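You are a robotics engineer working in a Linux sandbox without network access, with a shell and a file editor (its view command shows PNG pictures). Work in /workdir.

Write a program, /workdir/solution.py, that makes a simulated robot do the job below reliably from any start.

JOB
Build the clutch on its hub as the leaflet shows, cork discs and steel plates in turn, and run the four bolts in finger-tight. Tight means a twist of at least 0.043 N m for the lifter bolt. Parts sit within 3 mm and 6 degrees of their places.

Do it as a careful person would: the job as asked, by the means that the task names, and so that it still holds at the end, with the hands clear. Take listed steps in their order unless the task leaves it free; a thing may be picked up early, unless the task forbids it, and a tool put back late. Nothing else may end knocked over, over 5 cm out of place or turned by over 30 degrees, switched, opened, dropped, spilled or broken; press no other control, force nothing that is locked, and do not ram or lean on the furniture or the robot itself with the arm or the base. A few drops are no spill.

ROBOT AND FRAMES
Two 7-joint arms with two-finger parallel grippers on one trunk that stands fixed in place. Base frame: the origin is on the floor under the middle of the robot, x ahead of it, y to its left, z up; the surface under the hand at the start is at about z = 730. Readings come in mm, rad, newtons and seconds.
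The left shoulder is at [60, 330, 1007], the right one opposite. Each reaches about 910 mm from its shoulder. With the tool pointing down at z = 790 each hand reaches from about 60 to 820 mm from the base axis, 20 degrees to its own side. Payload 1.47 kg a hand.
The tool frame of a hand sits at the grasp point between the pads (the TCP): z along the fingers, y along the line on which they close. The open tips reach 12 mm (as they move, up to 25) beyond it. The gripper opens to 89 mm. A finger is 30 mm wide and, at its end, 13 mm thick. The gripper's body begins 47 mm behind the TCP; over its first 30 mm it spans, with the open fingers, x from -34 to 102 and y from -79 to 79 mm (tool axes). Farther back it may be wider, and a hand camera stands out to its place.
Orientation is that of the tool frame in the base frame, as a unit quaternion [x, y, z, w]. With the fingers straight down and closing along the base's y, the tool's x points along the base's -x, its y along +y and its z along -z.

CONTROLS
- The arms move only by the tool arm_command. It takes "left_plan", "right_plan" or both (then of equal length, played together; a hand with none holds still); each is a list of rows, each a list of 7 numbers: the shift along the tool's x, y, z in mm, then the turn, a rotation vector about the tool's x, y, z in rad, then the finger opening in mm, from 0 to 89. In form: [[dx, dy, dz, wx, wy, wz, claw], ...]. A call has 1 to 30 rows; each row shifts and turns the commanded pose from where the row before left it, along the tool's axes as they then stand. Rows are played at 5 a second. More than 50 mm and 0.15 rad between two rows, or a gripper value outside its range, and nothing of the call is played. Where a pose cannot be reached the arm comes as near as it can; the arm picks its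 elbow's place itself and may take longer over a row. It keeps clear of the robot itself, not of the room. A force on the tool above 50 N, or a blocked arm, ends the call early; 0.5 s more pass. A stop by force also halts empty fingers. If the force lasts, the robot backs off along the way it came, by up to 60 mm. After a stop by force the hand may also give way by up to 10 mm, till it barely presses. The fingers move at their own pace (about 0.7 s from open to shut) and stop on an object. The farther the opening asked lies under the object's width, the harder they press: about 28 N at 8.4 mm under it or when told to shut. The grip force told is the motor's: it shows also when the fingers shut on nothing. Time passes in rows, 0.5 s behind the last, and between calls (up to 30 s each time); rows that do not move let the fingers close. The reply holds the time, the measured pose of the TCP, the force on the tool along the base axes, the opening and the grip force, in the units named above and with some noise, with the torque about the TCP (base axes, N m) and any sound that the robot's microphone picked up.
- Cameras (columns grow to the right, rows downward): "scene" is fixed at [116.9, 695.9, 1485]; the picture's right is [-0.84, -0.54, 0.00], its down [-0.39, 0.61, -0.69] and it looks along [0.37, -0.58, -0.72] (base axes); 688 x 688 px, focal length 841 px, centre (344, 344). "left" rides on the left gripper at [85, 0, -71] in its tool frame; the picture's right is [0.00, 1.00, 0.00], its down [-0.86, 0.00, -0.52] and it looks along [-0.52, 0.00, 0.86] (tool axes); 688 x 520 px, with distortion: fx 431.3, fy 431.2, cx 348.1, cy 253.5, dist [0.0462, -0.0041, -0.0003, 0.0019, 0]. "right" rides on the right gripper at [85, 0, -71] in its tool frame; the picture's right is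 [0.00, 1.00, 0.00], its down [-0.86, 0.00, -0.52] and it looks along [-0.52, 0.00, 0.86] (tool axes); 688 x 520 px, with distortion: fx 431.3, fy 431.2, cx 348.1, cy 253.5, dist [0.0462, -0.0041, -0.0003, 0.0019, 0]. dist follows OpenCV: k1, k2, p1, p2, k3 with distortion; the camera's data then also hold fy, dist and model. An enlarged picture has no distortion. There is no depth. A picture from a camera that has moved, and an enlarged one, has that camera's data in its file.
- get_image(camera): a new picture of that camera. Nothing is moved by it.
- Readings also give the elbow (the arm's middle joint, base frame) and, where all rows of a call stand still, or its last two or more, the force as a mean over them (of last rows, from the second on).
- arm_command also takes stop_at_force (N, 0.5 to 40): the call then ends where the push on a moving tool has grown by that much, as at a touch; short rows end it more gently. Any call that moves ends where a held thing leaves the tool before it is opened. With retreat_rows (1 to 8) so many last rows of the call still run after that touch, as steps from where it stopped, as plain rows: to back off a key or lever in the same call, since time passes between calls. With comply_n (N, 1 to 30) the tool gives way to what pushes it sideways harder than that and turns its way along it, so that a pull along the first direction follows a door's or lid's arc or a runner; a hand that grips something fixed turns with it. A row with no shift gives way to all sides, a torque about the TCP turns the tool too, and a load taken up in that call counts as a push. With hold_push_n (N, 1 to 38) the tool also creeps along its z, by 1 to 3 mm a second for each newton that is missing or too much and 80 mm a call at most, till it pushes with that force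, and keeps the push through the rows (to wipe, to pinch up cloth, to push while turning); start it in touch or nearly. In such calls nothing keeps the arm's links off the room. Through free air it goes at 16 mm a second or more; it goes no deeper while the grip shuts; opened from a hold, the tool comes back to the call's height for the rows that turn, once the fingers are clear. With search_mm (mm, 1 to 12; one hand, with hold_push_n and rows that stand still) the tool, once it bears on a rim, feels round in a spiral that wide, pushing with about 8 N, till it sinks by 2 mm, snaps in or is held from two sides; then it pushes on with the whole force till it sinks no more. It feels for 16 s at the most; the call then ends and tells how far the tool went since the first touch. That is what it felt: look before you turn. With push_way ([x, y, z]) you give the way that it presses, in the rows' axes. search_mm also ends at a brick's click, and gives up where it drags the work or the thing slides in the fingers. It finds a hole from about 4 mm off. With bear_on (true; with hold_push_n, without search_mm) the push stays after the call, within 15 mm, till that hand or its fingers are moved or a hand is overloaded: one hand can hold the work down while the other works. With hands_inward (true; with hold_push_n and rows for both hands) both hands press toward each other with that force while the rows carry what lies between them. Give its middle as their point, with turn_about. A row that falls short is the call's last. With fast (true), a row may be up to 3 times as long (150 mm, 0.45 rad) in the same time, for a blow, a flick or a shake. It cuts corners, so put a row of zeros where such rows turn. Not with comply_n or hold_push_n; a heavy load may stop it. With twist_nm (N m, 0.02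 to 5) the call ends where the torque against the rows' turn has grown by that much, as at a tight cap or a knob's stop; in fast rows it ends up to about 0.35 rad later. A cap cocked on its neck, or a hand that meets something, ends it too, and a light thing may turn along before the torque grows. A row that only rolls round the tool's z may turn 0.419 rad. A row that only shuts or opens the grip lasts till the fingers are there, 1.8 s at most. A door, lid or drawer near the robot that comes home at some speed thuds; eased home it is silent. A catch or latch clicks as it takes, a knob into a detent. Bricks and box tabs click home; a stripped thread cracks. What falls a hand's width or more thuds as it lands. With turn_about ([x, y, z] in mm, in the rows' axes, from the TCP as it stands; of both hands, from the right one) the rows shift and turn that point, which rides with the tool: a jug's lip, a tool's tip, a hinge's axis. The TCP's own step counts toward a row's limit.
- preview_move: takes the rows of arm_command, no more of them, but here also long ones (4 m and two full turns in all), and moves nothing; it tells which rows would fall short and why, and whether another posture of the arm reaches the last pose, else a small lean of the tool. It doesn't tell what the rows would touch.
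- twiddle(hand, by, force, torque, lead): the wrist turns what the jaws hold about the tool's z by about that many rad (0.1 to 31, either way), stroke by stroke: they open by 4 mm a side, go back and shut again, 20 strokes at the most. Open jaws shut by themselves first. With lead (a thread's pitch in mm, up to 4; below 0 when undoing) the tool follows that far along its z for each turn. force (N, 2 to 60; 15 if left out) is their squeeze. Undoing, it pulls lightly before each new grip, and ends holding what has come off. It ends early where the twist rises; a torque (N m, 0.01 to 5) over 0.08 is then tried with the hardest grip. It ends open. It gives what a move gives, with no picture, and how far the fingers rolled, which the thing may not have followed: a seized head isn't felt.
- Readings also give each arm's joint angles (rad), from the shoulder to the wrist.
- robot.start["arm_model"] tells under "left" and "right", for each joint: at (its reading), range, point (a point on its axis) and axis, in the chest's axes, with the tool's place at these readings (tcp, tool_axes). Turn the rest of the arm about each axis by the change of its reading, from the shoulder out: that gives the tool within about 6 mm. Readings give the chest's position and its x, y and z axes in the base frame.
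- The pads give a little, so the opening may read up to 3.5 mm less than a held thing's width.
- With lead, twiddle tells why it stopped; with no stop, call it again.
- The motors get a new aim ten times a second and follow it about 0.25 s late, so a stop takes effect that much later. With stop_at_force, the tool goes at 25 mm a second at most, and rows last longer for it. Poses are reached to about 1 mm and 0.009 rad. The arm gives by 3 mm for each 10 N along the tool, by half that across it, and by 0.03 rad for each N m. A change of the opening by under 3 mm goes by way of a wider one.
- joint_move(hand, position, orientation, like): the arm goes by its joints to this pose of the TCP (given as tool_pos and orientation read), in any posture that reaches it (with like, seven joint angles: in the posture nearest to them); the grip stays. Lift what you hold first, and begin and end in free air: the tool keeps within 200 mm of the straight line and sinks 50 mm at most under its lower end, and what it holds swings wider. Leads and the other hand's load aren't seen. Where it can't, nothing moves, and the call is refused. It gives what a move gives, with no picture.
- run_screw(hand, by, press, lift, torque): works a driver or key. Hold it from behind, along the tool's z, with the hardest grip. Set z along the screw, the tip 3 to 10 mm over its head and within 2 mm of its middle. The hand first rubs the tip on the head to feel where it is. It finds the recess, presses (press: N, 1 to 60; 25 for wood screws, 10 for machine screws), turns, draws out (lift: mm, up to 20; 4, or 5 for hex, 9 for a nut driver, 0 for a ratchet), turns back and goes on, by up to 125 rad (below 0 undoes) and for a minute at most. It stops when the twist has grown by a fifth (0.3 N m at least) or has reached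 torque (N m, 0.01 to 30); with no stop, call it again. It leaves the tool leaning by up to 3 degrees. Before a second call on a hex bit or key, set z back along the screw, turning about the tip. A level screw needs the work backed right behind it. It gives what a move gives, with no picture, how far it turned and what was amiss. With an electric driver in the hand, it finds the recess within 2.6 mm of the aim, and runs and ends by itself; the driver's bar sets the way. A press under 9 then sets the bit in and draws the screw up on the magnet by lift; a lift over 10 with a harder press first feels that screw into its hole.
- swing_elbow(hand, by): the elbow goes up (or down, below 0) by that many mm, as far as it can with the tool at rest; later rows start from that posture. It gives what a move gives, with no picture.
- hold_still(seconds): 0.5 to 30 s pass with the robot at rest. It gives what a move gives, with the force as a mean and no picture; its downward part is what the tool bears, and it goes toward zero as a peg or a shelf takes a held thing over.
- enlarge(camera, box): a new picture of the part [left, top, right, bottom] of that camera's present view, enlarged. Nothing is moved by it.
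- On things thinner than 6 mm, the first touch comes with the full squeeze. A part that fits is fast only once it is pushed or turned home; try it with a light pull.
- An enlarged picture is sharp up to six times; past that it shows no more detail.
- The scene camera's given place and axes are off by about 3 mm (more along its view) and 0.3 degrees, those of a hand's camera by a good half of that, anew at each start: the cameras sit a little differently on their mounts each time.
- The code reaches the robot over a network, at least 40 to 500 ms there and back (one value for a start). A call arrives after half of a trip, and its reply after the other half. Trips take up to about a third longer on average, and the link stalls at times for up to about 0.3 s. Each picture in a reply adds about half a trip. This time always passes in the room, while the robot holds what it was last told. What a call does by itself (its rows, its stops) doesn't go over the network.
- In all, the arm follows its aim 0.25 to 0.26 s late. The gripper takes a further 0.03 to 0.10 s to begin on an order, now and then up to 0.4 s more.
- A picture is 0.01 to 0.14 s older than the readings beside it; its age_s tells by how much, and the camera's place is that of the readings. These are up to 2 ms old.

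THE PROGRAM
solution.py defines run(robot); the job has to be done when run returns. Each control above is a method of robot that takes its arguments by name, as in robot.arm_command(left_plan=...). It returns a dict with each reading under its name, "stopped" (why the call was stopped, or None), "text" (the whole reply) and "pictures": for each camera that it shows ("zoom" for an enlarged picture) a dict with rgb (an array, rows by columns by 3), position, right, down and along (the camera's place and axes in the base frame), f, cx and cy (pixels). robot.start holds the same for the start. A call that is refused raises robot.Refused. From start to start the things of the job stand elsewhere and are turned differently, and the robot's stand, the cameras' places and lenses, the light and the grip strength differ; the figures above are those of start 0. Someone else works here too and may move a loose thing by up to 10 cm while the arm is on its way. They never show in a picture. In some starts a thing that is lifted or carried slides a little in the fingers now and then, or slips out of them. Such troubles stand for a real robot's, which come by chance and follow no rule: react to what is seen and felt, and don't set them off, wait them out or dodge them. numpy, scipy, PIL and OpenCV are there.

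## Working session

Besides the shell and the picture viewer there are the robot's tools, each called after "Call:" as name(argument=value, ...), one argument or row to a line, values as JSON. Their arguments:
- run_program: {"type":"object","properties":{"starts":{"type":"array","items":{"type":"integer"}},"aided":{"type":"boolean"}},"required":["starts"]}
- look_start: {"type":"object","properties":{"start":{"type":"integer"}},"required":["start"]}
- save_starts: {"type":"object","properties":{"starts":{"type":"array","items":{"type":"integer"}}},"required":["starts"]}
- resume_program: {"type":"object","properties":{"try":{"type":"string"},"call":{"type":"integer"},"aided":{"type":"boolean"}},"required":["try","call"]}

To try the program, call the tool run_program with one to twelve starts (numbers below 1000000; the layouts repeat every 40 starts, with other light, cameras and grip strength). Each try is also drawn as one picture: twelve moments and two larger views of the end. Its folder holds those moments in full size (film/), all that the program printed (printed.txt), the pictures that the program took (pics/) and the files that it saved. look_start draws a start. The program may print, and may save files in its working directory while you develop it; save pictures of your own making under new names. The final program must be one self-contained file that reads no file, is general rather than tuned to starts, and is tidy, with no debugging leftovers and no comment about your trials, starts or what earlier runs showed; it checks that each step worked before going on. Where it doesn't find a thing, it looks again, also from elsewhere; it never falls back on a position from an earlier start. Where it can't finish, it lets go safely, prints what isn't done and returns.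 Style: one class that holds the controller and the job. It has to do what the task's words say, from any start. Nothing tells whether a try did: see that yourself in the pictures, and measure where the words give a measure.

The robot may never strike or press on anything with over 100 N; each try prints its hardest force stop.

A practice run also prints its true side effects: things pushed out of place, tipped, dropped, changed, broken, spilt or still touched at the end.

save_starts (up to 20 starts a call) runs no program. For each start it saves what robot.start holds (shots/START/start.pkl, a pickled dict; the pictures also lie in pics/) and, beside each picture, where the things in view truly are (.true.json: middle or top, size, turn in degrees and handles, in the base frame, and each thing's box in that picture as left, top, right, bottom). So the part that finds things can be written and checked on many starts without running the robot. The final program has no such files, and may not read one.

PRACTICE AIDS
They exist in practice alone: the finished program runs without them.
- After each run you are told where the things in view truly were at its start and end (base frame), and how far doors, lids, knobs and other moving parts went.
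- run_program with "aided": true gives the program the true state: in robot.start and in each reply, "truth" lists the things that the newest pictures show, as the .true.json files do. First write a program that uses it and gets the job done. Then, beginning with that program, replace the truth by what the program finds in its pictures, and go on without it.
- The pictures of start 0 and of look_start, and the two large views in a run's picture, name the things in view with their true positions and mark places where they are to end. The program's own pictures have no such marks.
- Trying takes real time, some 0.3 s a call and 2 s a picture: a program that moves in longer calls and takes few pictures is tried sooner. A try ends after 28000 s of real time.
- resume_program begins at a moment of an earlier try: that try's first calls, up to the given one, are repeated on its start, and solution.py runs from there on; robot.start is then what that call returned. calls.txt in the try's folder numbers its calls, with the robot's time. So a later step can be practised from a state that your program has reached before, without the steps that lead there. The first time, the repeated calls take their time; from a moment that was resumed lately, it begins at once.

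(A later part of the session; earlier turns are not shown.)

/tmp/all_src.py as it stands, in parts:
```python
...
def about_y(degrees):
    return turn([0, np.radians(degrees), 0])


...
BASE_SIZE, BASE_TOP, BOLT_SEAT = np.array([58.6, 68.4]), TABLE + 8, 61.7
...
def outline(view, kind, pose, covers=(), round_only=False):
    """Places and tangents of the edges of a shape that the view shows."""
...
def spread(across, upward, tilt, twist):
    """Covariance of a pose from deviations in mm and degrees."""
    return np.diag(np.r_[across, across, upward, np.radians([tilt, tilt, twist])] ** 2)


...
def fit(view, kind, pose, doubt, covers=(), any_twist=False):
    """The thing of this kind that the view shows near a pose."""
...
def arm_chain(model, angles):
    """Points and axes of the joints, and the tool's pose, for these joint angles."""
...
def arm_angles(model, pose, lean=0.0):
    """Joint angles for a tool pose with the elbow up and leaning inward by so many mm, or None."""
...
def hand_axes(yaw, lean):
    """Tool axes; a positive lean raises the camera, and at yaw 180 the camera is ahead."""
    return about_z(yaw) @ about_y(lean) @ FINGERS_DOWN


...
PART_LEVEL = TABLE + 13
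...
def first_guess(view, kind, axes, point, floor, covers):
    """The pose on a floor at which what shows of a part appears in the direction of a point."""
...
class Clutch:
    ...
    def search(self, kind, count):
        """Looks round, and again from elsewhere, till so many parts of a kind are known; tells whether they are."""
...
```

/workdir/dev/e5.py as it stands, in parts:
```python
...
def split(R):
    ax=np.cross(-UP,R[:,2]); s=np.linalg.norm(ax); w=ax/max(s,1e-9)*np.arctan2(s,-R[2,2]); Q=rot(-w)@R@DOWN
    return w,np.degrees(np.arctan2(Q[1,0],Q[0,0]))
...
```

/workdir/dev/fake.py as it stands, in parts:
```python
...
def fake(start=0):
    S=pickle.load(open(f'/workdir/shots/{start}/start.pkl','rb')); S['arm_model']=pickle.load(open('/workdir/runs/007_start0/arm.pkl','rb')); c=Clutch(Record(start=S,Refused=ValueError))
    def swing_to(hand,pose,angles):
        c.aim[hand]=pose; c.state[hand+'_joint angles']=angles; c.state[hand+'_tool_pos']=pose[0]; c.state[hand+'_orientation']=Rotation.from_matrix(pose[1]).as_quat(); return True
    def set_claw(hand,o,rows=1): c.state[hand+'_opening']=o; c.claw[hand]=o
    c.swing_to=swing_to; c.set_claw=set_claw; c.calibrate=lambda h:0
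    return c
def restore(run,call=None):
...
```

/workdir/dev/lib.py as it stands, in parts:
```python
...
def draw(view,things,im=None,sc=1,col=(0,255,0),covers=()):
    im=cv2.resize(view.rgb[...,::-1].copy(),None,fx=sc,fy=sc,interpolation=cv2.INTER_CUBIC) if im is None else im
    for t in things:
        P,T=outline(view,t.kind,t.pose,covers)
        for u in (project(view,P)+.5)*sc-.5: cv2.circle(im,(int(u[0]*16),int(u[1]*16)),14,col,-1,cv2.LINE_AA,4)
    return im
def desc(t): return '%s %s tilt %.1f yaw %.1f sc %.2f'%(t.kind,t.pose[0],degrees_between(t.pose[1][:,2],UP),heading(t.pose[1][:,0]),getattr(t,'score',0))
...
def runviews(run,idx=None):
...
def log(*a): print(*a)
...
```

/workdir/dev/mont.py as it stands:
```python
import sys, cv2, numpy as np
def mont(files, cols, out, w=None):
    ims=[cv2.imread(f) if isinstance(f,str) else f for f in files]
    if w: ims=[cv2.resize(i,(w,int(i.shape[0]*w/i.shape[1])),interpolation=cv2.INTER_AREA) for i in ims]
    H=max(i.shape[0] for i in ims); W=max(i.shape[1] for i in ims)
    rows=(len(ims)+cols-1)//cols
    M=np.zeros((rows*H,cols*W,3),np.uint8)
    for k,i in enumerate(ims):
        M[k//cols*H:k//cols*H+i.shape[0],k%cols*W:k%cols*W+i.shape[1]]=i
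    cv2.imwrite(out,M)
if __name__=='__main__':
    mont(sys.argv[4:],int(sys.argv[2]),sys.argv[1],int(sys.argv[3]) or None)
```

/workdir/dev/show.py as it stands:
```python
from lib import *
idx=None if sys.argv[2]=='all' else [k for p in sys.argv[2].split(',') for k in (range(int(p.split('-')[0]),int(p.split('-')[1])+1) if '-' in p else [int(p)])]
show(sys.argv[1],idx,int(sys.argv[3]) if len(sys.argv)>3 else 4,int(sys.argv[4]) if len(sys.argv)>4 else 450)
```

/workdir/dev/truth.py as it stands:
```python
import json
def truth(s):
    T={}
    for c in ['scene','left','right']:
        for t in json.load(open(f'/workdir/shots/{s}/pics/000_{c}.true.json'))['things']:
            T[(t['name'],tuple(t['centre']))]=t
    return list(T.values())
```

```bash
cd /workdir/dev; python3 - <<'EOF'
from fake import *
import re
c=fake()
for l in open('/workdir/runs/061_start0/log.txt'):
    m=re.match(r'\[\S+\] (\w+) (-?\d+) (\d+) (-?\d+) (\d+) \| (.*)',l)
    if not m: print(l.strip()); continue
    h,y,yaw,lean,z,t=m.groups(); y,yaw,lean,z=map(float,(y,yaw,lean,z))
    k=re.search(r'row (\d+): ([^;]*); short by ([\d.]+)',t)
    x=140 if not k else 480-20*(int(k[1])-1)+float(k[3])
    pose=(np.array([x,y,z]),hand_axes(yaw,lean)); q=arm_angles(c.arms[h],pose)
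    w=pose[0]-247*pose[1][:,2]
    P=arm_chain(c.arms[h],q)[0] if q is not None else None
    if k or w[0]<60: print(h,y,yaw,lean,z,'x',x,k[2] if k else 'OK','wrist',w.round(),'' if P is None else (P[3].round(),P[4].round(),np.degrees(q).round()))
print(c.arms['left'].points, c.arms['left'].limits)
EOF
cd ..; grep -h -B3 "REFUSED" runs/060_start60/log.txt | grep -v REFUSED | grep travel | cut -c1-150 | head -20; grep -c REFUSED runs/060*/log.txt
```

```text
left 100.0 180.0 30.0 775.0 x 140 OK wrist [ 17. 100. 989.] (array([  60.,  352., 1304.]), array([  67.,  149., 1018.]), array([ 88., -14.,   0., 172., -58.,  36., 140.]))
left 100.0 180.0 30.0 890.0 x 140 OK wrist [  17.  100. 1104.] (array([  78.,  490., 1258.]), array([  44.,  169., 1120.]), array([ 96., -43.,  -0., 169., -34.,  62., 115.]))
left 100.0 180.0 60.0 775.0 x 140 OK wrist [-74. 100. 898.] 
left 100.0 180.0 60.0 890.0 x 140 OK wrist [ -74.  100. 1014.] (array([  84.,  372., 1301.]), array([ -41.,  140., 1069.]), array([118., -19.,   0., 163., -51.,  81., 148.]))
left 100.0 0.0 -30.0 775.0 x 140 OK wrist [ 17. 100. 989.] (array([  60.,  352., 1304.]), array([  67.,  149., 1018.]), array([ 88., -14.,   0., 172., -58.,  36., -40.]))
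left 100.0 0.0 -30.0 890.0 x 140 OK wrist [  17.  100. 1104.] (array([  78.,  490., 1258.]), array([  44.,  169., 1120.]), array([ 96., -43.,  -0., 169., -34.,  62., -65.]))
left 100.0 120.0 50.0 775.0 x 250.0 the arm would meet the robot's body wrist [155. 264. 934.] 
left 100.0 120.0 50.0 890.0 x 247.0 the arm would meet the robot's body wrist [ 152.  264. 1049.] 
left 100.0 240.0 50.0 775.0 x 140 OK wrist [ 45. -64. 934.] (array([  59.,  195., 1273.]), array([ 56., -14., 991.]), array([ 91.,  17.,  -0., 139., -23.,  72., 168.]))
left 100.0 240.0 50.0 890.0 x 140 OK wrist [  45.  -64. 1049.] (array([  59.,  279., 1301.]), array([  48.,  -11., 1104.]), array([ 92.,  -0.,   0., 137., -21.,  90., 161.]))
left -50.0 180.0 30.0 775.0 x 140 OK wrist [ 17. -50. 989.] (array([  62.,  227., 1287.]), array([  63.,    4., 1015.]), array([ 90.,  10.,   0., 143., -52.,  39., 135.]))
left -50.0 180.0 30.0 890.0 x 140 OK wrist [  17.  -50. 1104.] (array([  60.,  317., 1305.]), array([  47.,   17., 1121.]), array([ 93.,  -8.,   0., 142., -38.,  54., 118.]))
left -50.0 180.0 60.0 775.0 x 172.0 the arm would meet the robot's body wrist [-42. -50. 898.] (array([  30.,  166., 1254.]), array([ -6., -22., 959.]), array([101.,  24.,  -0., 136., -69.,  66., 158.]))
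left -50.0 180.0 60.0 890.0 x 178.0 the arm would meet the robot's body wrist [ -36.  -50. 1014.] (array([  46.,  257., 1295.]), array([  -6.,   -4., 1066.]), array([101.,   4.,  -0., 139., -63.,  72., 142.]))
left -50.0 0.0 -30.0 775.0 x 140 OK wrist [ 17. -50. 989.] (array([  62.,  227., 1287.]), array([  63.,    4., 1015.]), array([ 90.,  10.,   0., 143., -52.,  39., -45.]))
left -50.0 0.0 -30.0 890.0 x 140 OK wrist [  17.  -50. 1104.] (array([  60.,  316., 1305.]), array([  47.,   17., 1121.]), array([ 93.,  -7.,   0., 142., -38.,  54., -62.]))
left -50.0 120.0 50.0 775.0 x 140 OK wrist [ 45. 114. 934.] (array([  68.,  254., 1295.]), array([ 84.,  81., 991.]), array([  85.,    5.,    0.,  158., -146.,   35.,  168.]))
left -50.0 120.0 50.0 890.0 x 140 OK wrist [  45.  114. 1049.] (array([  48.,  386., 1300.]), array([ 110.,  112., 1089.]), array([  77.,  -21.,   -0.,  161., -121.,   16.,  134.]))
left -50.0 240.0 50.0 775.0 x 233.0 the arm would meet the other arm wrist [ 138. -214.  934.] (array([  94.,  111., 1206.]), array([ 135., -160.,  987.]), array([ 81.,  38.,  -0., 104., -29.,  83., 157.]))
left -50.0 240.0 50.0 890.0 x 229.0 the arm would meet the other arm wrist [ 134. -214. 1049.] (array([  83.,  157., 1249.]), array([ 124., -158., 1100.]), array([ 83.,  26.,  -0., 102., -28.,  95., 151.]))
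left -170.0 180.0 30.0 775.0 x 244.0 the arm would meet the other arm wrist [ 121. -170.  989.] (array([  99.,  152., 1243.]), array([ 152., -103., 1007.]), array([ 78.,  28.,  -0., 117., -50.,  40., 119.]))
left -170.0 180.0 30.0 890.0 x 228.0 the arm would meet the other arm wrist [ 105. -170. 1104.] (array([  79.,  210., 1279.]), array([ 124.,  -97., 1115.]), array([ 82.,  14.,   0., 117., -39.,  52., 107.]))
left -170.0 180.0 60.0 775.0 x 140 OK wrist [ -74. -170.  898.] (array([  12.,  112., 1204.]), array([ -42., -129.,  954.]), array([103.,  39.,  -0., 110., -63.,  71., 147.]))
left -170.0 180.0 60.0 890.0 x 332.0 the arm would meet the other arm wrist [ 118. -170. 1014.] (array([  91.,  171., 1257.]), array([ 143., -113., 1057.]), array([ 79.,  23.,   0., 115., -75.,  62., 131.]))
left -170.0 0.0 -30.0 775.0 x 244.0 the arm would meet the other arm wrist [ 121. -170.  989.] (array([  99.,  151., 1242.]), array([ 152., -103., 1007.]), array([ 78.,  28.,  -0., 117., -50.,  40., -61.]))
left -170.0 0.0 -30.0 890.0 x 228.0 the arm would meet the other arm wrist [ 105. -170. 1104.] (array([  79.,  210., 1279.]), array([ 124.,  -97., 1115.]), array([ 82.,  14.,   0., 117., -39.,  52., -73.]))
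left -170.0 120.0 50.0 775.0 x 140 OK wrist [ 45.  -6. 934.] (array([  74.,  182., 1266.]), array([ 93., -32., 988.]), array([  85.,   20.,    0.,  135., -138.,   29.,  158.]))
left -170.0 120.0 50.0 890.0 x 140 OK wrist [  45.   -6. 1049.] (array([  70.,  271., 1299.]), array([ 111.,   -5., 1087.]), array([  81.,    1.,    0.,  139., -115.,   18.,  131.]))
left -290.0 180.0 60.0 775.0 x 378.0 the arm would meet the other arm wrist [ 164. -290.  898.] (array([ 121.,   62., 1122.]), array([ 187., -229.,  938.]), array([ 77.,  57.,  -0.,  77., -75.,  61., 127.]))
left -290.0 180.0 60.0 890.0 x 387.0 the arm would meet the other arm wrist [ 173. -290. 1014.] (array([ 117.,   93., 1179.]), array([ 191., -222., 1044.]), array([ 77.,  45.,   0.,  81., -71.,  63., 117.]))
left -290.0 120.0 50.0 775.0 x 213.0 the arm would meet the robot's body wrist [ 118. -126.  934.] (array([ 113.,  119., 1211.]), array([ 176., -140.,  982.]), array([  76.,   37.,   -0.,  107., -134.,   17.,  146.]))
left -290.0 120.0 50.0 890.0 x 212.0 the arm would meet the other arm wrist [ 117. -126. 1049.] (array([ 105.,  176., 1258.]), array([ 187., -111., 1075.]), array([  74.,   22.,    0.,  112., -107.,   11.,  117.]))
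right 100.0 180.0 30.0 775.0 x 140 OK wrist [ 17. 100. 989.] (array([  61., -195., 1272.]), array([  60.,   43., 1014.]), array([ 90.,  17.,  -0., 133., -49.,  41., 131.]))
right 100.0 180.0 30.0 890.0 x 140 OK wrist [  17.  100. 1104.] (array([  59., -270., 1299.]), array([  46.,   32., 1121.]), array([ 92.,   1.,   0., 132., -38.,  55., 117.]))
right 100.0 180.0 60.0 775.0 x 140 OK wrist [-74. 100. 898.] (array([  13., -143., 1234.]), array([-40.,  66., 957.]), array([104.,  30.,  -0., 125., -64.,  69., 154.]))
right 100.0 180.0 60.0 890.0 x 156.0 the arm would meet the robot's body wrist [ -58.  100. 1014.] (array([  34., -217., 1281.]), array([ -28.,   52., 1064.]), array([103.,  13.,  -0., 128., -61.,  75., 141.]))
right 100.0 0.0 -30.0 775.0 x 140 OK wrist [ 17. 100. 989.] (array([  61., -195., 1273.]), array([  60.,   43., 1014.]), array([ 90.,  17.,  -0., 133., -49.,  41., -49.]))
right 100.0 0.0 -30.0 890.0 x 140 OK wrist [  17.  100. 1104.] (array([  59., -270., 1299.]), array([  46.,   32., 1121.]), array([ 92.,   1.,   0., 132., -38.,  55., -63.]))
right 100.0 240.0 50.0 775.0 x 140 OK wrist [ 45. -64. 934.] (array([  70., -223., 1285.]), array([ 87., -33., 990.]), array([  85.,   11.,    0.,  149., -143.,   33.,  164.]))
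right 100.0 240.0 50.0 890.0 x 140 OK wrist [  45.  -64. 1049.] (array([  60., -334., 1305.]), array([ 110.,  -61., 1089.]), array([  80.,  -11.,    0.,  152., -120.,   17.,  134.]))
right -50.0 180.0 30.0 775.0 x 140 OK wrist [ 17. -50. 989.] (array([  62., -303., 1304.]), array([  67.,  -99., 1018.]), array([ 89.,  -5.,  -0., 162., -57.,  36., 140.]))
right -50.0 180.0 30.0 890.0 x 140 OK wrist [  17.  -50. 1104.] (array([  68., -425., 1289.]), array([  46., -118., 1121.]), array([ 94., -29.,  -0., 160., -37.,  57., 117.]))
right -50.0 180.0 60.0 775.0 x 170.0 the arm would meet the robot's body wrist [-44. -50. 898.] (array([  31., -213., 1280.]), array([ -7., -68., 962.]), array([105.,  14.,  -0., 154., -69.,  64., 166.]))
right -50.0 180.0 60.0 890.0 x 170.0 the arm would meet the robot's body wrist [ -44.  -50. 1014.] (array([  64., -340., 1305.]), array([ -12.,  -93., 1068.]), array([107., -12.,   0., 158., -59.,  75., 146.]))
right -50.0 0.0 -30.0 775.0 x 140 OK wrist [ 17. -50. 989.] (array([  62., -303., 1304.]), array([  67.,  -99., 1018.]), array([ 89.,  -5.,  -0., 162., -57.,  36., -40.]))
right -50.0 0.0 -30.0 890.0 x 140 OK wrist [  17.  -50. 1104.] (array([  68., -425., 1289.]), array([  46., -118., 1121.]), array([ 94., -29.,  -0., 160., -37.,  57., -63.]))
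right -50.0 120.0 50.0 775.0 x 140 OK wrist [ 45. 114. 934.] (array([  58., -166., 1256.]), array([ 54.,  64., 990.]), array([ 91.,  23.,   0., 129., -23.,  75., 166.]))
right -50.0 120.0 50.0 890.0 x 140 OK wrist [  45.  114. 1049.] (array([  58., -236., 1290.]), array([  47.,   61., 1104.]), array([ 92.,   8.,   0., 127., -21.,  92., 161.]))
right -50.0 240.0 50.0 775.0 x 232.0 joint 5, 7 at its end (1 is at the shoulder) wrist [ 137. -214.  934.] 
right -50.0 240.0 50.0 890.0 x 159.0 the arm would meet the robot's body wrist [  64. -214. 1049.] 
right -170.0 180.0 0.0 775.0 x 191.0 the arm would meet the robot's body wrist [ 191. -170. 1022.] 
right -170.0 180.0 30.0 775.0 x 239.0 the arm would meet the robot's body wrist [ 116. -170.  989.] 
right -170.0 180.0 30.0 890.0 x 140 OK wrist [  17. -170. 1104.] 
right -170.0 180.0 60.0 775.0 x 140 OK wrist [ -74. -170.  898.] 
right -170.0 180.0 60.0 890.0 x 271.0 joint 2, 7 at its end (1 is at the shoulder) wrist [  57. -170. 1014.] 
right -170.0 0.0 -30.0 775.0 x 239.0 the arm would meet the robot's body wrist [ 116. -170.  989.] 
right -170.0 0.0 -30.0 890.0 x 140 OK wrist [  17. -170. 1104.] 
right -170.0 120.0 50.0 775.0 x 140 OK wrist [ 45.  -6. 934.] 
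right -170.0 120.0 50.0 890.0 x 140 OK wrist [  45.   -6. 1049.] (array([  62., -346., 1305.]), array([  48.,  -58., 1104.]), array([ 93., -13.,  -0., 151., -21.,  89., 162.]))
right -170.0 240.0 50.0 775.0 x 320.0 the arm would meet the robot's body wrist [ 225. -334.  934.] (array([  81., -324., 1304.]), array([ 232., -283.,  990.]), array([  15.,   -6.,   -0.,  172.,  125.,   41., -165.]))
right -170.0 240.0 50.0 890.0 x 366.0 the arm would meet the robot's body wrist [ 271. -334. 1049.] (array([ -46., -362., 1283.]), array([ 227., -280., 1078.]), array([  17.,  -32.,    0.,  171.,   89.,   32., -120.]))
right -290.0 180.0 0.0 775.0 x 262.0 joint 4 at its end (1 is at the shoulder) wrist [ 262. -290. 1022.] 
right -290.0 180.0 0.0 890.0 x 177.0 the arm would meet the robot's body wrist [ 177. -290. 1137.] 
right -290.0 180.0 30.0 775.0 x 291.0 the arm would meet the robot's body wrist [ 168. -290.  989.] 
right -290.0 180.0 30.0 890.0 x 356.0 the arm would meet the robot's body wrist [ 232. -290. 1104.] 
right -290.0 180.0 60.0 775.0 x 408.0 the arm would meet the robot's body wrist [ 194. -290.  898.] 
right -290.0 180.0 60.0 890.0 x 407.0 the arm would meet the robot's body wrist [ 193. -290. 1014.] 
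right -290.0 120.0 50.0 775.0 x 213.0 the arm would meet the robot's body wrist [ 118. -126.  934.] (array([  66., -319., 1305.]), array([ 128., -176.,  990.]), array([ 67.,  -8.,   0., 174., -46.,  59., 167.]))
right -290.0 120.0 50.0 890.0 x 209.0 the arm would meet the robot's body wrist [ 114. -126. 1049.] (array([  21., -484., 1259.]), array([ 100., -182., 1098.]), array([ 75., -43.,  -0., 173., -33.,  90., 147.]))
right -290.0 240.0 50.0 775.0 x 340.0 the arm would meet the robot's body wrist [ 245. -454.  934.] (array([ 100., -345., 1302.]), array([ 248., -402.,  989.]), array([ -21.,   -2.,    0.,  168.,   87.,   49., -162.]))
right -290.0 240.0 50.0 890.0 x 330.0 the arm would meet the robot's body wrist [ 235. -454. 1049.] (array([ -71., -263., 1265.]), array([ 196., -398., 1082.]), array([ -27.,  -40.,   -0.,  174.,   61.,   61., -125.]))
[[ 60.  330.    0. ]
 [ 60.  330.    0. ]
 [-45.1 385.1 267.9]
 [  0.7 370.3 288.9]
 [331.8 253.6 295.5]
 [331.8 253.6 295.5]
 [403.1 227.3 198.5]] [[-3.05  3.05]
 [-2.02  2.06]
 [-3.05  3.05]
 [-0.05  3.16]
 [-3.05  3.05]
 [-1.66  3.11]
 [-3.05  3.05]]
[450/209] travel left 0 [ 245.93 -136.91  891.05] [ 83.  14.   0. 118. -47.  61.  76.]
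[453/209] travel left 0 [ 245.93 -136.91  891.05] [ 83.  14.   0. 118. -47.  61.  76.]
[535/244] travel left 0 [ 245.93 -136.91  891.05] [ 83.  14.   0. 118. -47.  61.  76.]
[539/244] travel left 0 [ 245.93 -136.91  891.05] [ 83.  14.   0. 118. -47.  61.  76.]
[587/268] travel right 0 [ 550. -420. 1250.] [-14. -24.  -0. 114.  14.  47. -19.]
[589/268] travel left 1 [ 220.1  -165.78  783.41] [ 78.  23.   0. 124. -58.  32. 113.]
[593/268] travel left 1 [ 220.1  -165.78  783.41] [ 78.  23.   0. 124. -58.  32. 113.]
[601/271] travel right 0 [ 550. -420. 1250.] [-14. -24.  -0. 114.  14.  47. -19.]
[603/271] travel left 1 [ 221.75 -167.34  782.89] [ 82.  29.   0. 112. -40.  51. 126.]
[607/271] travel left 1 [ 221.75 -167.34  782.89] [ 82.  29.   0. 112. -40.  51. 126.]
[615/274] travel right 0 [ 550. -420. 1250.] [-14. -24.  -0. 114.  14.  47. -19.]
[617/274] travel left 1 [ 221.16 -169.01  781.43] [ 82.  38.  -0.  96. -26.  68. 141.]
[621/274] travel left 1 [ 221.16 -169.01  781.43] [ 82.  38.  -0.  96. -26.  68. 141.]
runs/060_start41/log.txt:1
runs/060_start42/log.txt:0
runs/060_start43/log.txt:0
runs/060_start46/log.txt:0
runs/060_start48/log.txt:0
runs/060_start49/log.txt:0
runs/060_start52/log.txt:0
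runs/060_start53/log.txt:0
runs/060_start55/log.txt:0
runs/060_start60/log.txt:40
runs/060_start61/log.txt:0
runs/060_start63/log.txt:0
```

```bash
cd /workdir; grep -n "" runs/060_start53/log.txt | sed -n '/STEP 8/,+32p' | grep -v peaks | cut -c1-190; python3 show.py 060_start53 167,168,171,172,173,174,175,176 4 480; grep "hint bolt\|NEW bolt" runs/060_start55/log.txt | head -20 | cut -c1-170;  grep "NEW bolt" runs/060_start41/log.txt | cut -c1-170
```

```text
351:[312/167] STEP 8 spring 426.8 cpu 106 wall 748 {'joint_move': 68.3, 'arm_command': 112.0, 'enlarge': 241.5}
352:[312/167] travel right 0 [ 444.4  -216.95  845.67] [ -1.   7.  -0. 134.  44.  60.  84.]
353:[313/167] inspect right [ 421.03 -148.44  746.  ] 210 (33, 40)
354:[315/169]   hub hub [ 430.45 -125.02  738.86] tilt 0.1 yaw -0.1 sc 0.55
355:[316/170]   again spring [ 484.71 -215.73  730.1 ] tilt 0.4 yaw 104.2 sc 0.74 moved [-0.07 -0.14 -0.14]
356:[317/171]   again bolt [ 488.87 -159.24  737.66] tilt 0.4 yaw -24.7 sc 0.58 moved [ 0.19  0.41 -0.55]
358:[317/171] SHOVE left spring [ 416.41 -159.87  739.23] tilt 0.7 yaw 15.0 sc 0.73 rel [-13.72 -34.8   12.23] way [ 0.77 -0.64  0.  ] 49.0 z [ 0.57  0.68 -0.45] cost 5.8
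359:[317/171] travel right 0 [ 550. -420. 1250.] [-14. -24.  -0. 114.  13.  47. -19.]
360:[319/171] travel left 1 [ 376.2  -163.61  814.74] [ 76.  67.  -0.  53. -48. 104.  44.]
361:[323/173]   hub hub [ 429.89 -125.86  739.53] tilt 0.1 yaw -0.1 sc 0.62
362:[325/173]   shoved [ 37.54 -31.5    0.  ]
363:[327/173] RISE left [ 75.  85.  -8.  23. -45. 108.  31.]
364:[328/173] travel left 0 [ 550.  470. 1250.] [-21. -21.  -0. 111.  20.  49. -29.]
365:[329/173] travel right 0 [ 423.79 -234.2   901.43] [  8. -21.  -0. 154.  30.  37. -74.]
366:[330/173] inspect right [ 450.19 -188.26  750.23] 250.0 (90, 75, 62)
367:[332/175]   hub hub [ 431.2  -126.17  739.25] tilt 0.2 yaw -0.2 sc 0.66
368:[333/176]   again spring [ 485.17 -216.79  730.86] tilt 0.8 yaw 104.2 sc 0.59 moved [ 0.46 -1.06  0.77]
369:[334/177]   again bolt [ 489.47 -160.98  737.62] tilt 0.1 yaw -24.8 sc 0.65 moved [ 0.6  -1.74 -0.04]
370:[335/178]   again spring [ 453.07 -185.55  737.75] tilt 0.4 yaw 14.9 sc 0.76 moved [ 2.95  2.6  -1.49]
372:[335/178] travel right 0 [ 426.75 -231.5   899.95] [  9. -20.  -0. 154.  30.  36. -74.]
373:[336/178] inspect right [ 453.15 -185.56  748.75] 250.0 (90, 75, 62)
374:[338/180]   hub hub [ 430.88 -125.18  739.04] tilt 0.1 yaw -0.2 sc 0.62
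375:[339/181]   again spring [ 484.89 -215.77  731.15] tilt 0.9 yaw 104.2 sc 0.61 moved [-0.29  1.01  0.29]
376:[340/182]   again bolt [ 489.21 -160.15  737.55] tilt 0.3 yaw -24.8 sc 0.66 moved [-0.26  0.83 -0.06]
377:[341/183]   again spring [ 452.8  -184.65  737.29] tilt 0.6 yaw 14.9 sc 0.75 moved [-0.27  0.89 -0.46]
379:[341/183] grip right spring cost 5.1 room 3.1 at [ 452.89 -184.57  753.29] below 4.5 width 16.0 clash -5.1 z [-0.04  0.17 -0.98]
380:[342/183] travel right 1 [ 456.38 -197.6   787.18] [ 15.   9.  -0. 139.  19.  32.  74.]
381:[345/184]   again spring [ 451.43 -184.54  738.94] tilt 1.1 yaw 14.6 sc 0.71 moved [-1.37  0.11  1.65]
382:[347/185]   again spring [ 451.55 -184.66  738.66] tilt 1.4 yaw 14.6 sc 0.70 moved [ 0.12 -0.12 -0.28]
383:[347/185]   close in [-0.37  0.95  0.47] depth 4.0 of 4.5 aside 0.1 push 1.2
[21/14]   hint bolt [424.38  72.69] proof 0.27 bolt [431.9   90.33 741.42] tilt 103.7 yaw 69.9 sc 0.37
[22/15]   hint bolt [476.8   70.96] proof 0.31 bolt [471.88  89.36 741.02] tilt 110.3 yaw 87.2 sc 0.47
[33/25]   hint bolt [650.45   8.7 ] proof 0.59 bolt [650.68   5.94 733.9 ] tilt 0.6 yaw -27.0 sc 0.68
[33/25] NEW bolt [650.68   5.94 733.9 ] tilt 0.6 yaw -27.0 sc 0.68
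[34/26]   hint bolt [632.58 -30.47] proof 0.59 bolt [632.53 -32.53 734.22] tilt 0.0 yaw -20.5 sc 0.66
[34/26] NEW bolt [632.53 -32.53 734.22] tilt 0.0 yaw -20.5 sc 0.66
[53/41]   hint bolt [318.29 175.37] proof 0.45 bolt [319.28 174.5  731.65] tilt 0.8 yaw 9.6 sc 0.53
[53/41] NEW bolt [319.28 174.5  731.65] tilt 0.8 yaw 9.6 sc 0.53
[54/42]   hint bolt [420.67 264.89] proof 0.24 bolt [431.2  278.58 741.53] tilt 97.0 yaw 127.7 sc 0.37
[55/43]   hint bolt [395.89 313.89] proof 0.25 bolt [412.66 312.95 735.1 ] tilt 85.0 yaw 98.5 sc 0.42
[56/44]   hint bolt [401.76 286.3 ] proof 0.30 bolt [416.1  297.08 741.86] tilt 100.9 yaw 84.4 sc 0.43
[57/45]   hint bolt [447.03 256.55] proof 0.30 bolt [446.38 275.08 741.8 ] tilt 106.2 yaw 35.0 sc 0.39
[58/46]   hint bolt [474.34 262.34] proof 0.27 bolt [465.61 278.19 741.85] tilt 106.0 yaw 67.7 sc 0.51
[71/58]   hint bolt [475.65 265.4 ] proof 0.15 bolt [481.59 249.66 735.27] tilt 71.7 yaw 177.0 sc 0.36
[72/59]   hint bolt [637.38 286.31] proof 0.30 bolt [629.57 300.73 741.74] tilt 95.6 yaw -160.6 sc 0.40
[73/60]   hint bolt [612.33 282.4 ] proof 0.25 bolt [616.84 301.36 742.03] tilt 113.8 yaw 97.6 sc 0.39
[74/61]   hint bolt [584.48 292.14] proof 0.34 bolt [597.42 305.3  742.07] tilt 106.8 yaw 78.6 sc 0.49
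[75/62]   hint bolt [659.31 303.66] proof 0.34 bolt [643.44 312.39 742.19] tilt 102.3 yaw -146.3 sc 0.44
[76/63]   hint bolt [493.7  281.11] proof 0.27 bolt [500.82 296.19 742.83] tilt 101.9 yaw 124.2 sc 0.39
[77/64]   hint bolt [667.65 326.43] proof 0.30 bolt [650.45 331.04 735.95] tilt 85.9 yaw -80.9 sc 0.46
[21/14] NEW bolt [554.53  72.14 731.18] tilt 0.6 yaw -12.8 sc 0.55
[22/15] NEW bolt [427.74 -88.09 731.18] tilt 0.1 yaw -1.4 sc 0.69
[23/16] NEW bolt [418.59 -51.28 731.96] tilt 0.4 yaw 10.3 sc 0.59
[105/87] NEW bolt [519.54 -57.32 763.39] tilt 179.7 yaw -179.9 sc 0.56
[491/255] NEW bolt [552.5   77.16 740.93] tilt 106.4 yaw -77.2 sc 0.60
python3.13: can't open file '/workdir/show.py': [Errno 2] No such file or directory
```

View /workdir/view/a.png

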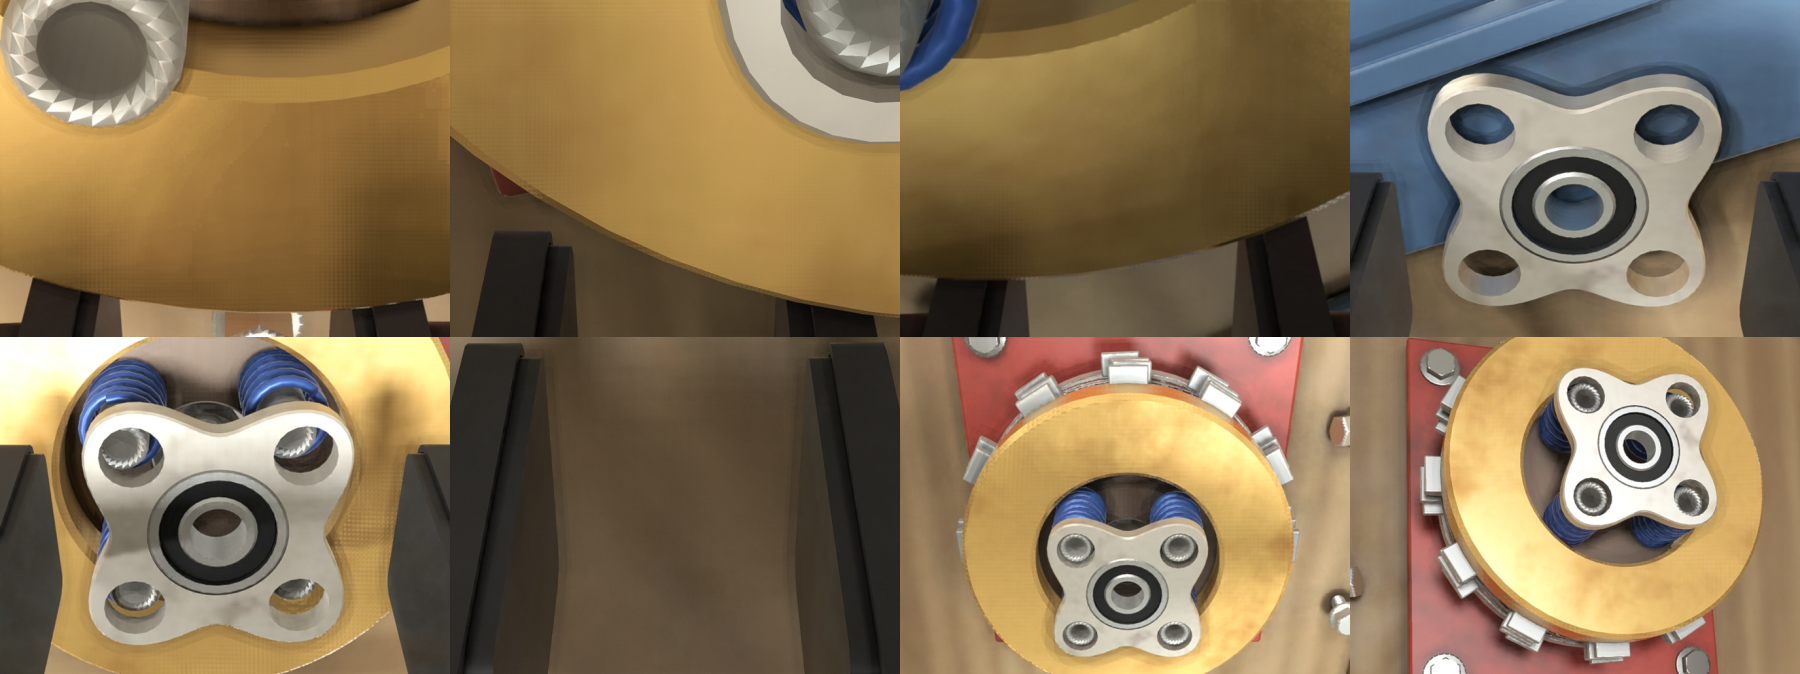

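```bash
cd /workdir/dev; grep "NEW bolt" ../runs/060_start55/log.txt | cut -c1-120; python3 - <<'EOF'
from lib import *
ims=[]
for run,idx in (('060_start53',[168,172,173,174]),('060_start41',[84,85,86,87])):
    for i,v in runviews(run,idx).items():
        im=v.rgb[...,::-1].copy(); cv2.putText(im,'%s %d (%d)'%(run[-2:],i,v.n[0]),(8,30),0,1,(0,255,255),2); ims.append(im)
mont(ims,4,'/workdir/view/a.png',480)
EOF
```

```text
[33/25] NEW bolt [650.68   5.94 733.9 ] tilt 0.6 yaw -27.0 sc 0.68
[34/26] NEW bolt [632.53 -32.53 734.22] tilt 0.0 yaw -20.5 sc 0.66
[53/41] NEW bolt [319.28 174.5  731.65] tilt 0.8 yaw 9.6 sc 0.53
[110/90] NEW bolt [463.87 -12.99 763.35] tilt 179.7 yaw -169.8 sc 0.55
```

View /workdir/view/a.png

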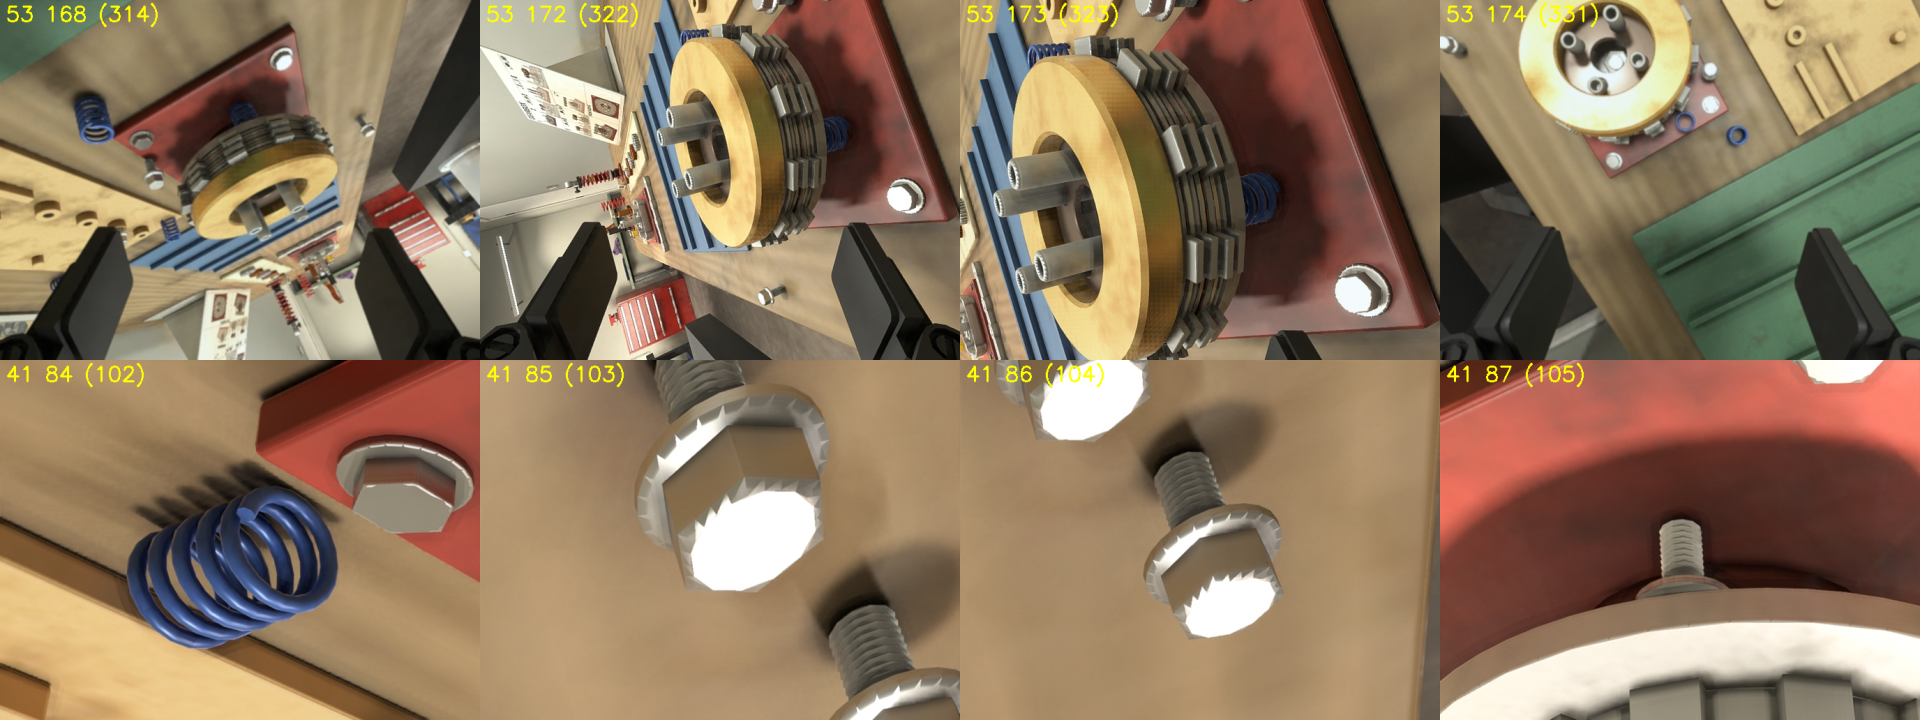

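```bash
cd /workdir/dev; grep -n "" ../runs/060_start53/log.txt | sed -n '383,400p' | grep -v peaks | cut -c1-190; python3 - <<'EOF'
from lib import *
ims=[]
for run,idx in (('060_start53',[175,180,184,185,186,187,190,191]),):
    for i,v in runviews(run,idx).items():
        im=v.rgb[...,::-1].copy(); cv2.putText(im,'%s %d (%d)'%(run[-2:],i,v.n[0]),(8,30),0,1,(0,255,255),2); ims.append(im)
mont(ims,4,'/workdir/view/a.png',440)
EOF
```

```text
383:[347/185]   close in [-0.37  0.95  0.47] depth 4.0 of 4.5 aside 0.1 push 1.2
384:[348/185]   shut 16.1 25.9 [-0.2, 0.3, 0.9]
385:[350/186]   load sc 0.71 slid [-0.48  0.07 -0.62 -0.02  0.16  0.2 ] opening 16.1 25.8
386:[350/186] turns [(15.3, 60.1), (15.4, 60.1), (15.5, 60.1), (15.5, 60.1)]
387:[350/186] carry right [ 457.48 -114.1   860.22]
388:[353/187]   load sc 0.64 slid [-0.04  0.01 -0.22 -0.08 -0.73  0.05] opening 16.1 25.7
389:[353/187]   miss [ 2.28  0.14 -0.62 -0.03  0.71  0.05] hub [-1.94 -0.58  0.6 ] sc 0.45 F [-0.2, -0.6, 0.6]
390:[355/188]   load sc 0.66 slid [ 0.04 -0.05 -0.08  0.15 -0.15 -0.  ] opening 16.1 25.5
391:[355/188]   miss [ 1.07  0.09 -0.83  0.18  0.03  0.11] hub [-2.49  0.23  0.64] sc 0.41 F [-1.0, 0.0, -0.6]
392:[357/189]   load sc 0.65 slid [-0.01 -0.08  0.03  0.21  0.08 -0.03] opening 16.1 25.7
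393:[357/189]   miss [ 1.08 -0.15 -1.21  0.27 -0.14 -0.05] hub [-1.85  0.38  0.52] sc 0.42 F [0.5, -0.6, -0.4]
394:[359/190]   load sc 0.63 slid [ 0.13  0.23  0.05 -0.59  0.51  0.12] opening 16.1 25.6
395:[359/190]   miss [ 0.4  -0.87 -0.99 -0.77 -0.46 -0.  ] hub [-2.76  0.66  0.65] sc 0.41 F [0.3, 0.4, 0.6]
396:[360/190]   sank 13.1 of 13.5 [1.5, -0.2, 0.4]
397:[362/190] travel right 0 [ 440.32 -125.29  921.69] [ 27.  -0.   0. 124.   3.  61.  25.]
398:[365/191] RESULT spring [ 445.71 -110.67  794.45] tilt 4.2 yaw -30.2 sc 0.59 [15.61 14.86 55.48] for [14.85 14.85 46.  ] hub 0.57
399:[365/191] MISFIT [0.76 9.48 4.18 0.  ]
400:[365/191] travel right 0 [ 390.3  -110.65  961.2 ] [ 39. -26.   0. 148. -21.  42.  53.]
```

View /workdir/view/a.png

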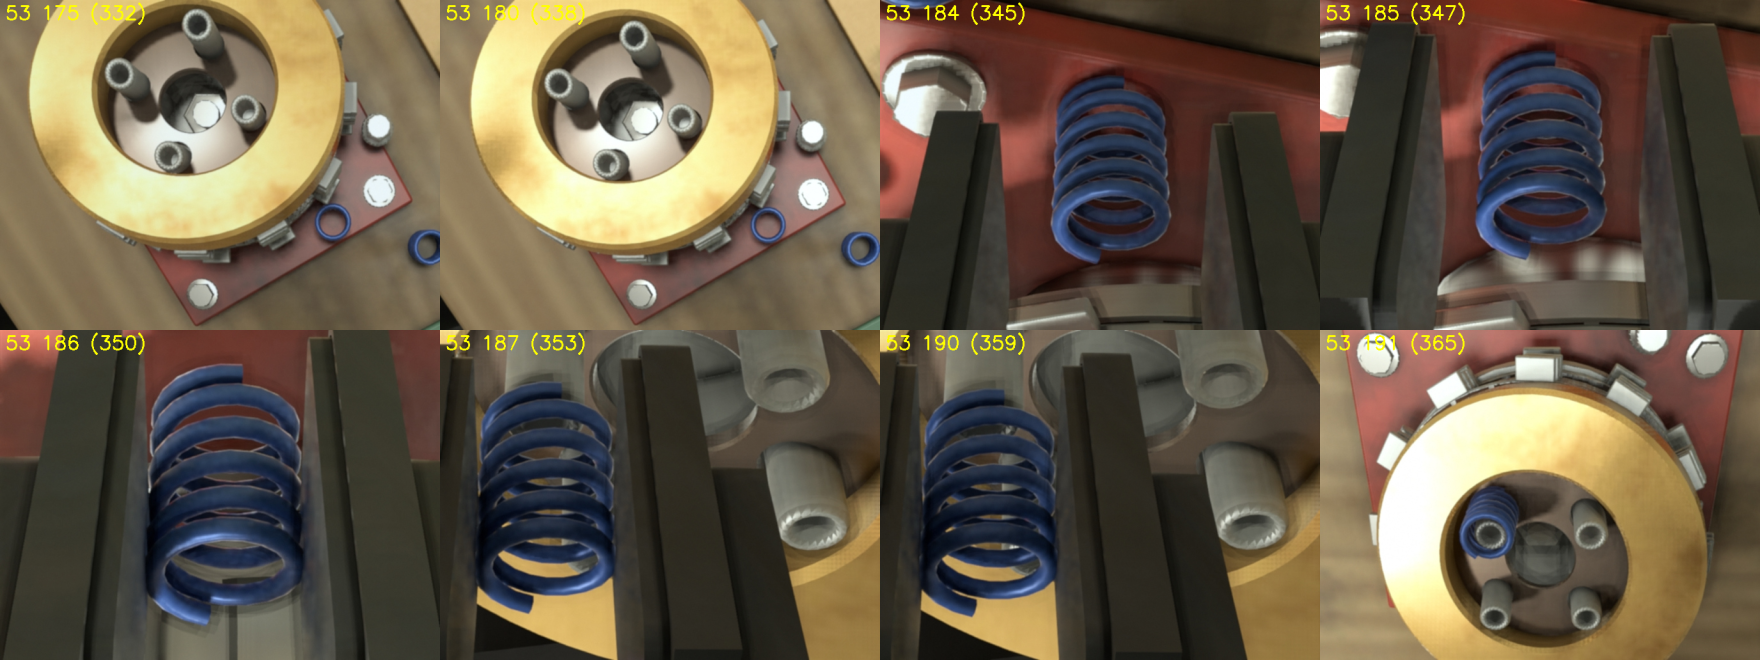

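```bash
cd /workdir/dev; grep -h "105/87\]\|/86\]" ../runs/060_start41/log.txt | cut -c1-170; grep -h "/90\]\|/89\]" ../runs/060_start55/log.txt | cut -c1-170; python3 - <<'EOF'
from fake import *
import truth,re
ims=[]
for run,pic,call in (('060_start41',87,105),('060_start55',90,110)):
    v=runviews(run,[pic])[pic]; c=restore(run,call)
    L=[l for l in open(f'/workdir/runs/{run}/log.txt') if '/%d]'%pic in l and 'hint' in l][0]
    point=np.r_[np.array(re.findall(r'\[([^\]/]*)\]',L)[0].split(),float),PART_LEVEL]
    print([t['centre'] for t in truth.truth(int(run[-2:])%40) if 'bolt' in t['name']], c.hub.pose[0])
    hub=fit(v,'hub',c.hub.pose,spread(2,2,.3,.3)); print(desc(hub))
    covers=[c.hub]
    ray = np.r_[(v.pose[0] - point) / (v.pose[0] - point)[2], 0, 0, 0]
    for tilt in (0,180):
        prior = spread(2.5, 0.7, 2, 3) + 4.5 ** 2 * np.outer(ray, ray)
        pose = first_guess(v, 'bolt', about_y(tilt), point, BASE_TOP, covers)
        f=fit(v,'bolt',pose,prior,covers,True); print(tilt,pose[0],desc(f),f.proof,len(outline(v,'bolt',f.pose,covers)[0]))
        ims.append(draw(v,[f],covers=covers))
mont(ims,2,'/workdir/view/a.png',688)
EOF
```

```text
[104/86]   again bolt [418.62 -51.2  730.69] tilt 0.3 yaw 11.5 sc 0.65 moved [0.71 1.66 0.33]
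[104/86] peaks []
[105/87]   hint bolt [517.25 -61.25] proof 0.39 bolt [519.54 -57.32 763.39] tilt 179.7 yaw -179.9 sc 0.56
[105/87] NEW bolt [519.54 -57.32 763.39] tilt 179.7 yaw -179.9 sc 0.56
[105/87] travel right 0 [ 571.84 -103.67  850.74] [ 12.  30.  -0. 100.  39.  63.  50.]
[109/89]   again star [336.71 -42.06 729.79] tilt 0.1 yaw 7.8 sc 0.82 moved [0.13 0.04 0.49]
[109/89] peaks []
[110/90]   hint bolt [465.5  -9. ] proof 0.38 bolt [463.87 -12.99 763.35] tilt 179.7 yaw -169.8 sc 0.55
[110/90] NEW bolt [463.87 -12.99 763.35] tilt 179.7 yaw -169.8 sc 0.55
[110/90] LOOSE [649.21   6.62 744.22] bolt [649.21   6.73 734.02] tilt 0.6 yaw -26.9 sc 0.68
[110/90] LOOSE [631.28 -31.57 744.07] bolt [631.28 -31.56 733.87] tilt 0.1 yaw -21.0 sc 0.66
[110/90] LOOSE [318.04 175.15 739.57] bolt [317.98 175.14 729.37] tilt 0.3 yaw 9.6 sc 0.53
[110/90] LOOSE [463.91 -13.02 753.15] bolt [463.87 -12.99 763.35] tilt 179.7 yaw -169.8 sc 0.55
[110/90] LOOSE [452.4  125.03 740.86] cork [452.4  125.31 739.39] tilt 11.0 yaw -2.9 sc 0.81
[110/90] LOOSE [630.96 188.69 740.25] cork [630.74 188.59 738.77] tilt 9.3 yaw 5.4 sc 0.74
[110/90] LOOSE [449.2  310.03 744.96] cork [449.2  310.03 743.46] tilt 0.1 yaw -3.0 sc 0.71
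[110/90] LOOSE [614.21 334.3  741.92] cork [614.07 334.21 740.43] tilt 6.2 yaw -2.9 sc 0.80
[110/90] LOOSE [ 425.   -305.71  746.76] gold [ 424.96 -305.07  740.6 ] tilt 5.9 yaw -11.0 sc 0.69
[110/90] LOOSE [334.48  37.17 740.17] spring [334.43  37.23 729.17] tilt 0.4 yaw -44.9 sc 0.77
[110/90] LOOSE [ 463.18 -136.67  741.12] spring [ 463.22 -136.72  730.12] tilt 0.3 yaw 89.5 sc 0.70
[110/90] LOOSE [691.33  90.91 743.33] spring [691.54  90.93 732.34] tilt 1.1 yaw 30.0 sc 0.72
[110/90] LOOSE [ 679.42 -100.17  739.59] spring [ 679.4  -100.15  728.59] tilt 0.2 yaw 105.1 sc 0.67
[110/90] LOOSE [336.72 -42.07 733.64] star [336.71 -42.06 729.79] tilt 0.1 yaw 7.8 sc 0.75
[110/90] LOOSE [482.   105.54 739.22] steel [481.99 105.73 738.24] tilt 11.1 yaw 14.6 sc 0.80
[110/90] LOOSE [ 616.81 -264.41  737.48] steel [ 616.67 -264.43  736.49] tilt 8.3 yaw 10.7 sc 0.81
[110/90] LOOSE [ 612.83 -346.28  737.87] steel [ 612.68 -346.3   736.88] tilt 8.9 yaw 10.9 sc 0.74
[110/90] STEP 0 cork 163.3 cpu 93 wall 462 {'joint_move': 26.0, 'arm_command': 1.0, 'enlarge': 136.3}
[110/90] travel right 0 [ 550. -320. 1250.] [  1. -26.   0. 116.  -2.  45.   2.]
[111/90] travel left 0 [586.55 215.76 889.51] [ 11.   8.  -0. 129.  18.  23. -34.]
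[112/90] inspect left [630.96 188.69 740.25] 250.0 (90, 75, 62)
[[418.0, -52.0, 741.0], [555.0, 72.0, 741.0], [428.0, -89.0, 741.0]] [530.05 -25.04 738.  ]
hub [530.44 -25.09 738.69] tilt 0.0 yaw -0.1 sc 0.48
0 [512.98 -68.34 738.  ] bolt [515.6  -64.31 737.51] tilt 0.2 yaw 0.0 sc 0.30 0.010723776229910276 50
180 [517.7 -60.2 759. ] bolt [519.56 -57.21 763.34] tilt 179.8 yaw -179.8 sc 0.55 0.3316215487937844 41
[[319.0, 174.0, 741.0], [631.0, -33.0, 746.0], [649.0, 5.0, 746.0]] [430.08 -25.12 738.  ]
hub [430.25 -25.51 738.62] tilt 0.0 yaw -0.0 sc 0.37
0 [467.06  -0.96 738.  ] bolt [466.31  -6.63 740.13] tilt 2.0 yaw 2.5 sc 0.55 0.4205989231757453 22
180 [463.83 -11.66 759.  ] bolt [462.37 -20.31 759.16] tilt 179.1 yaw -178.9 sc 0.00 0.0 28
```

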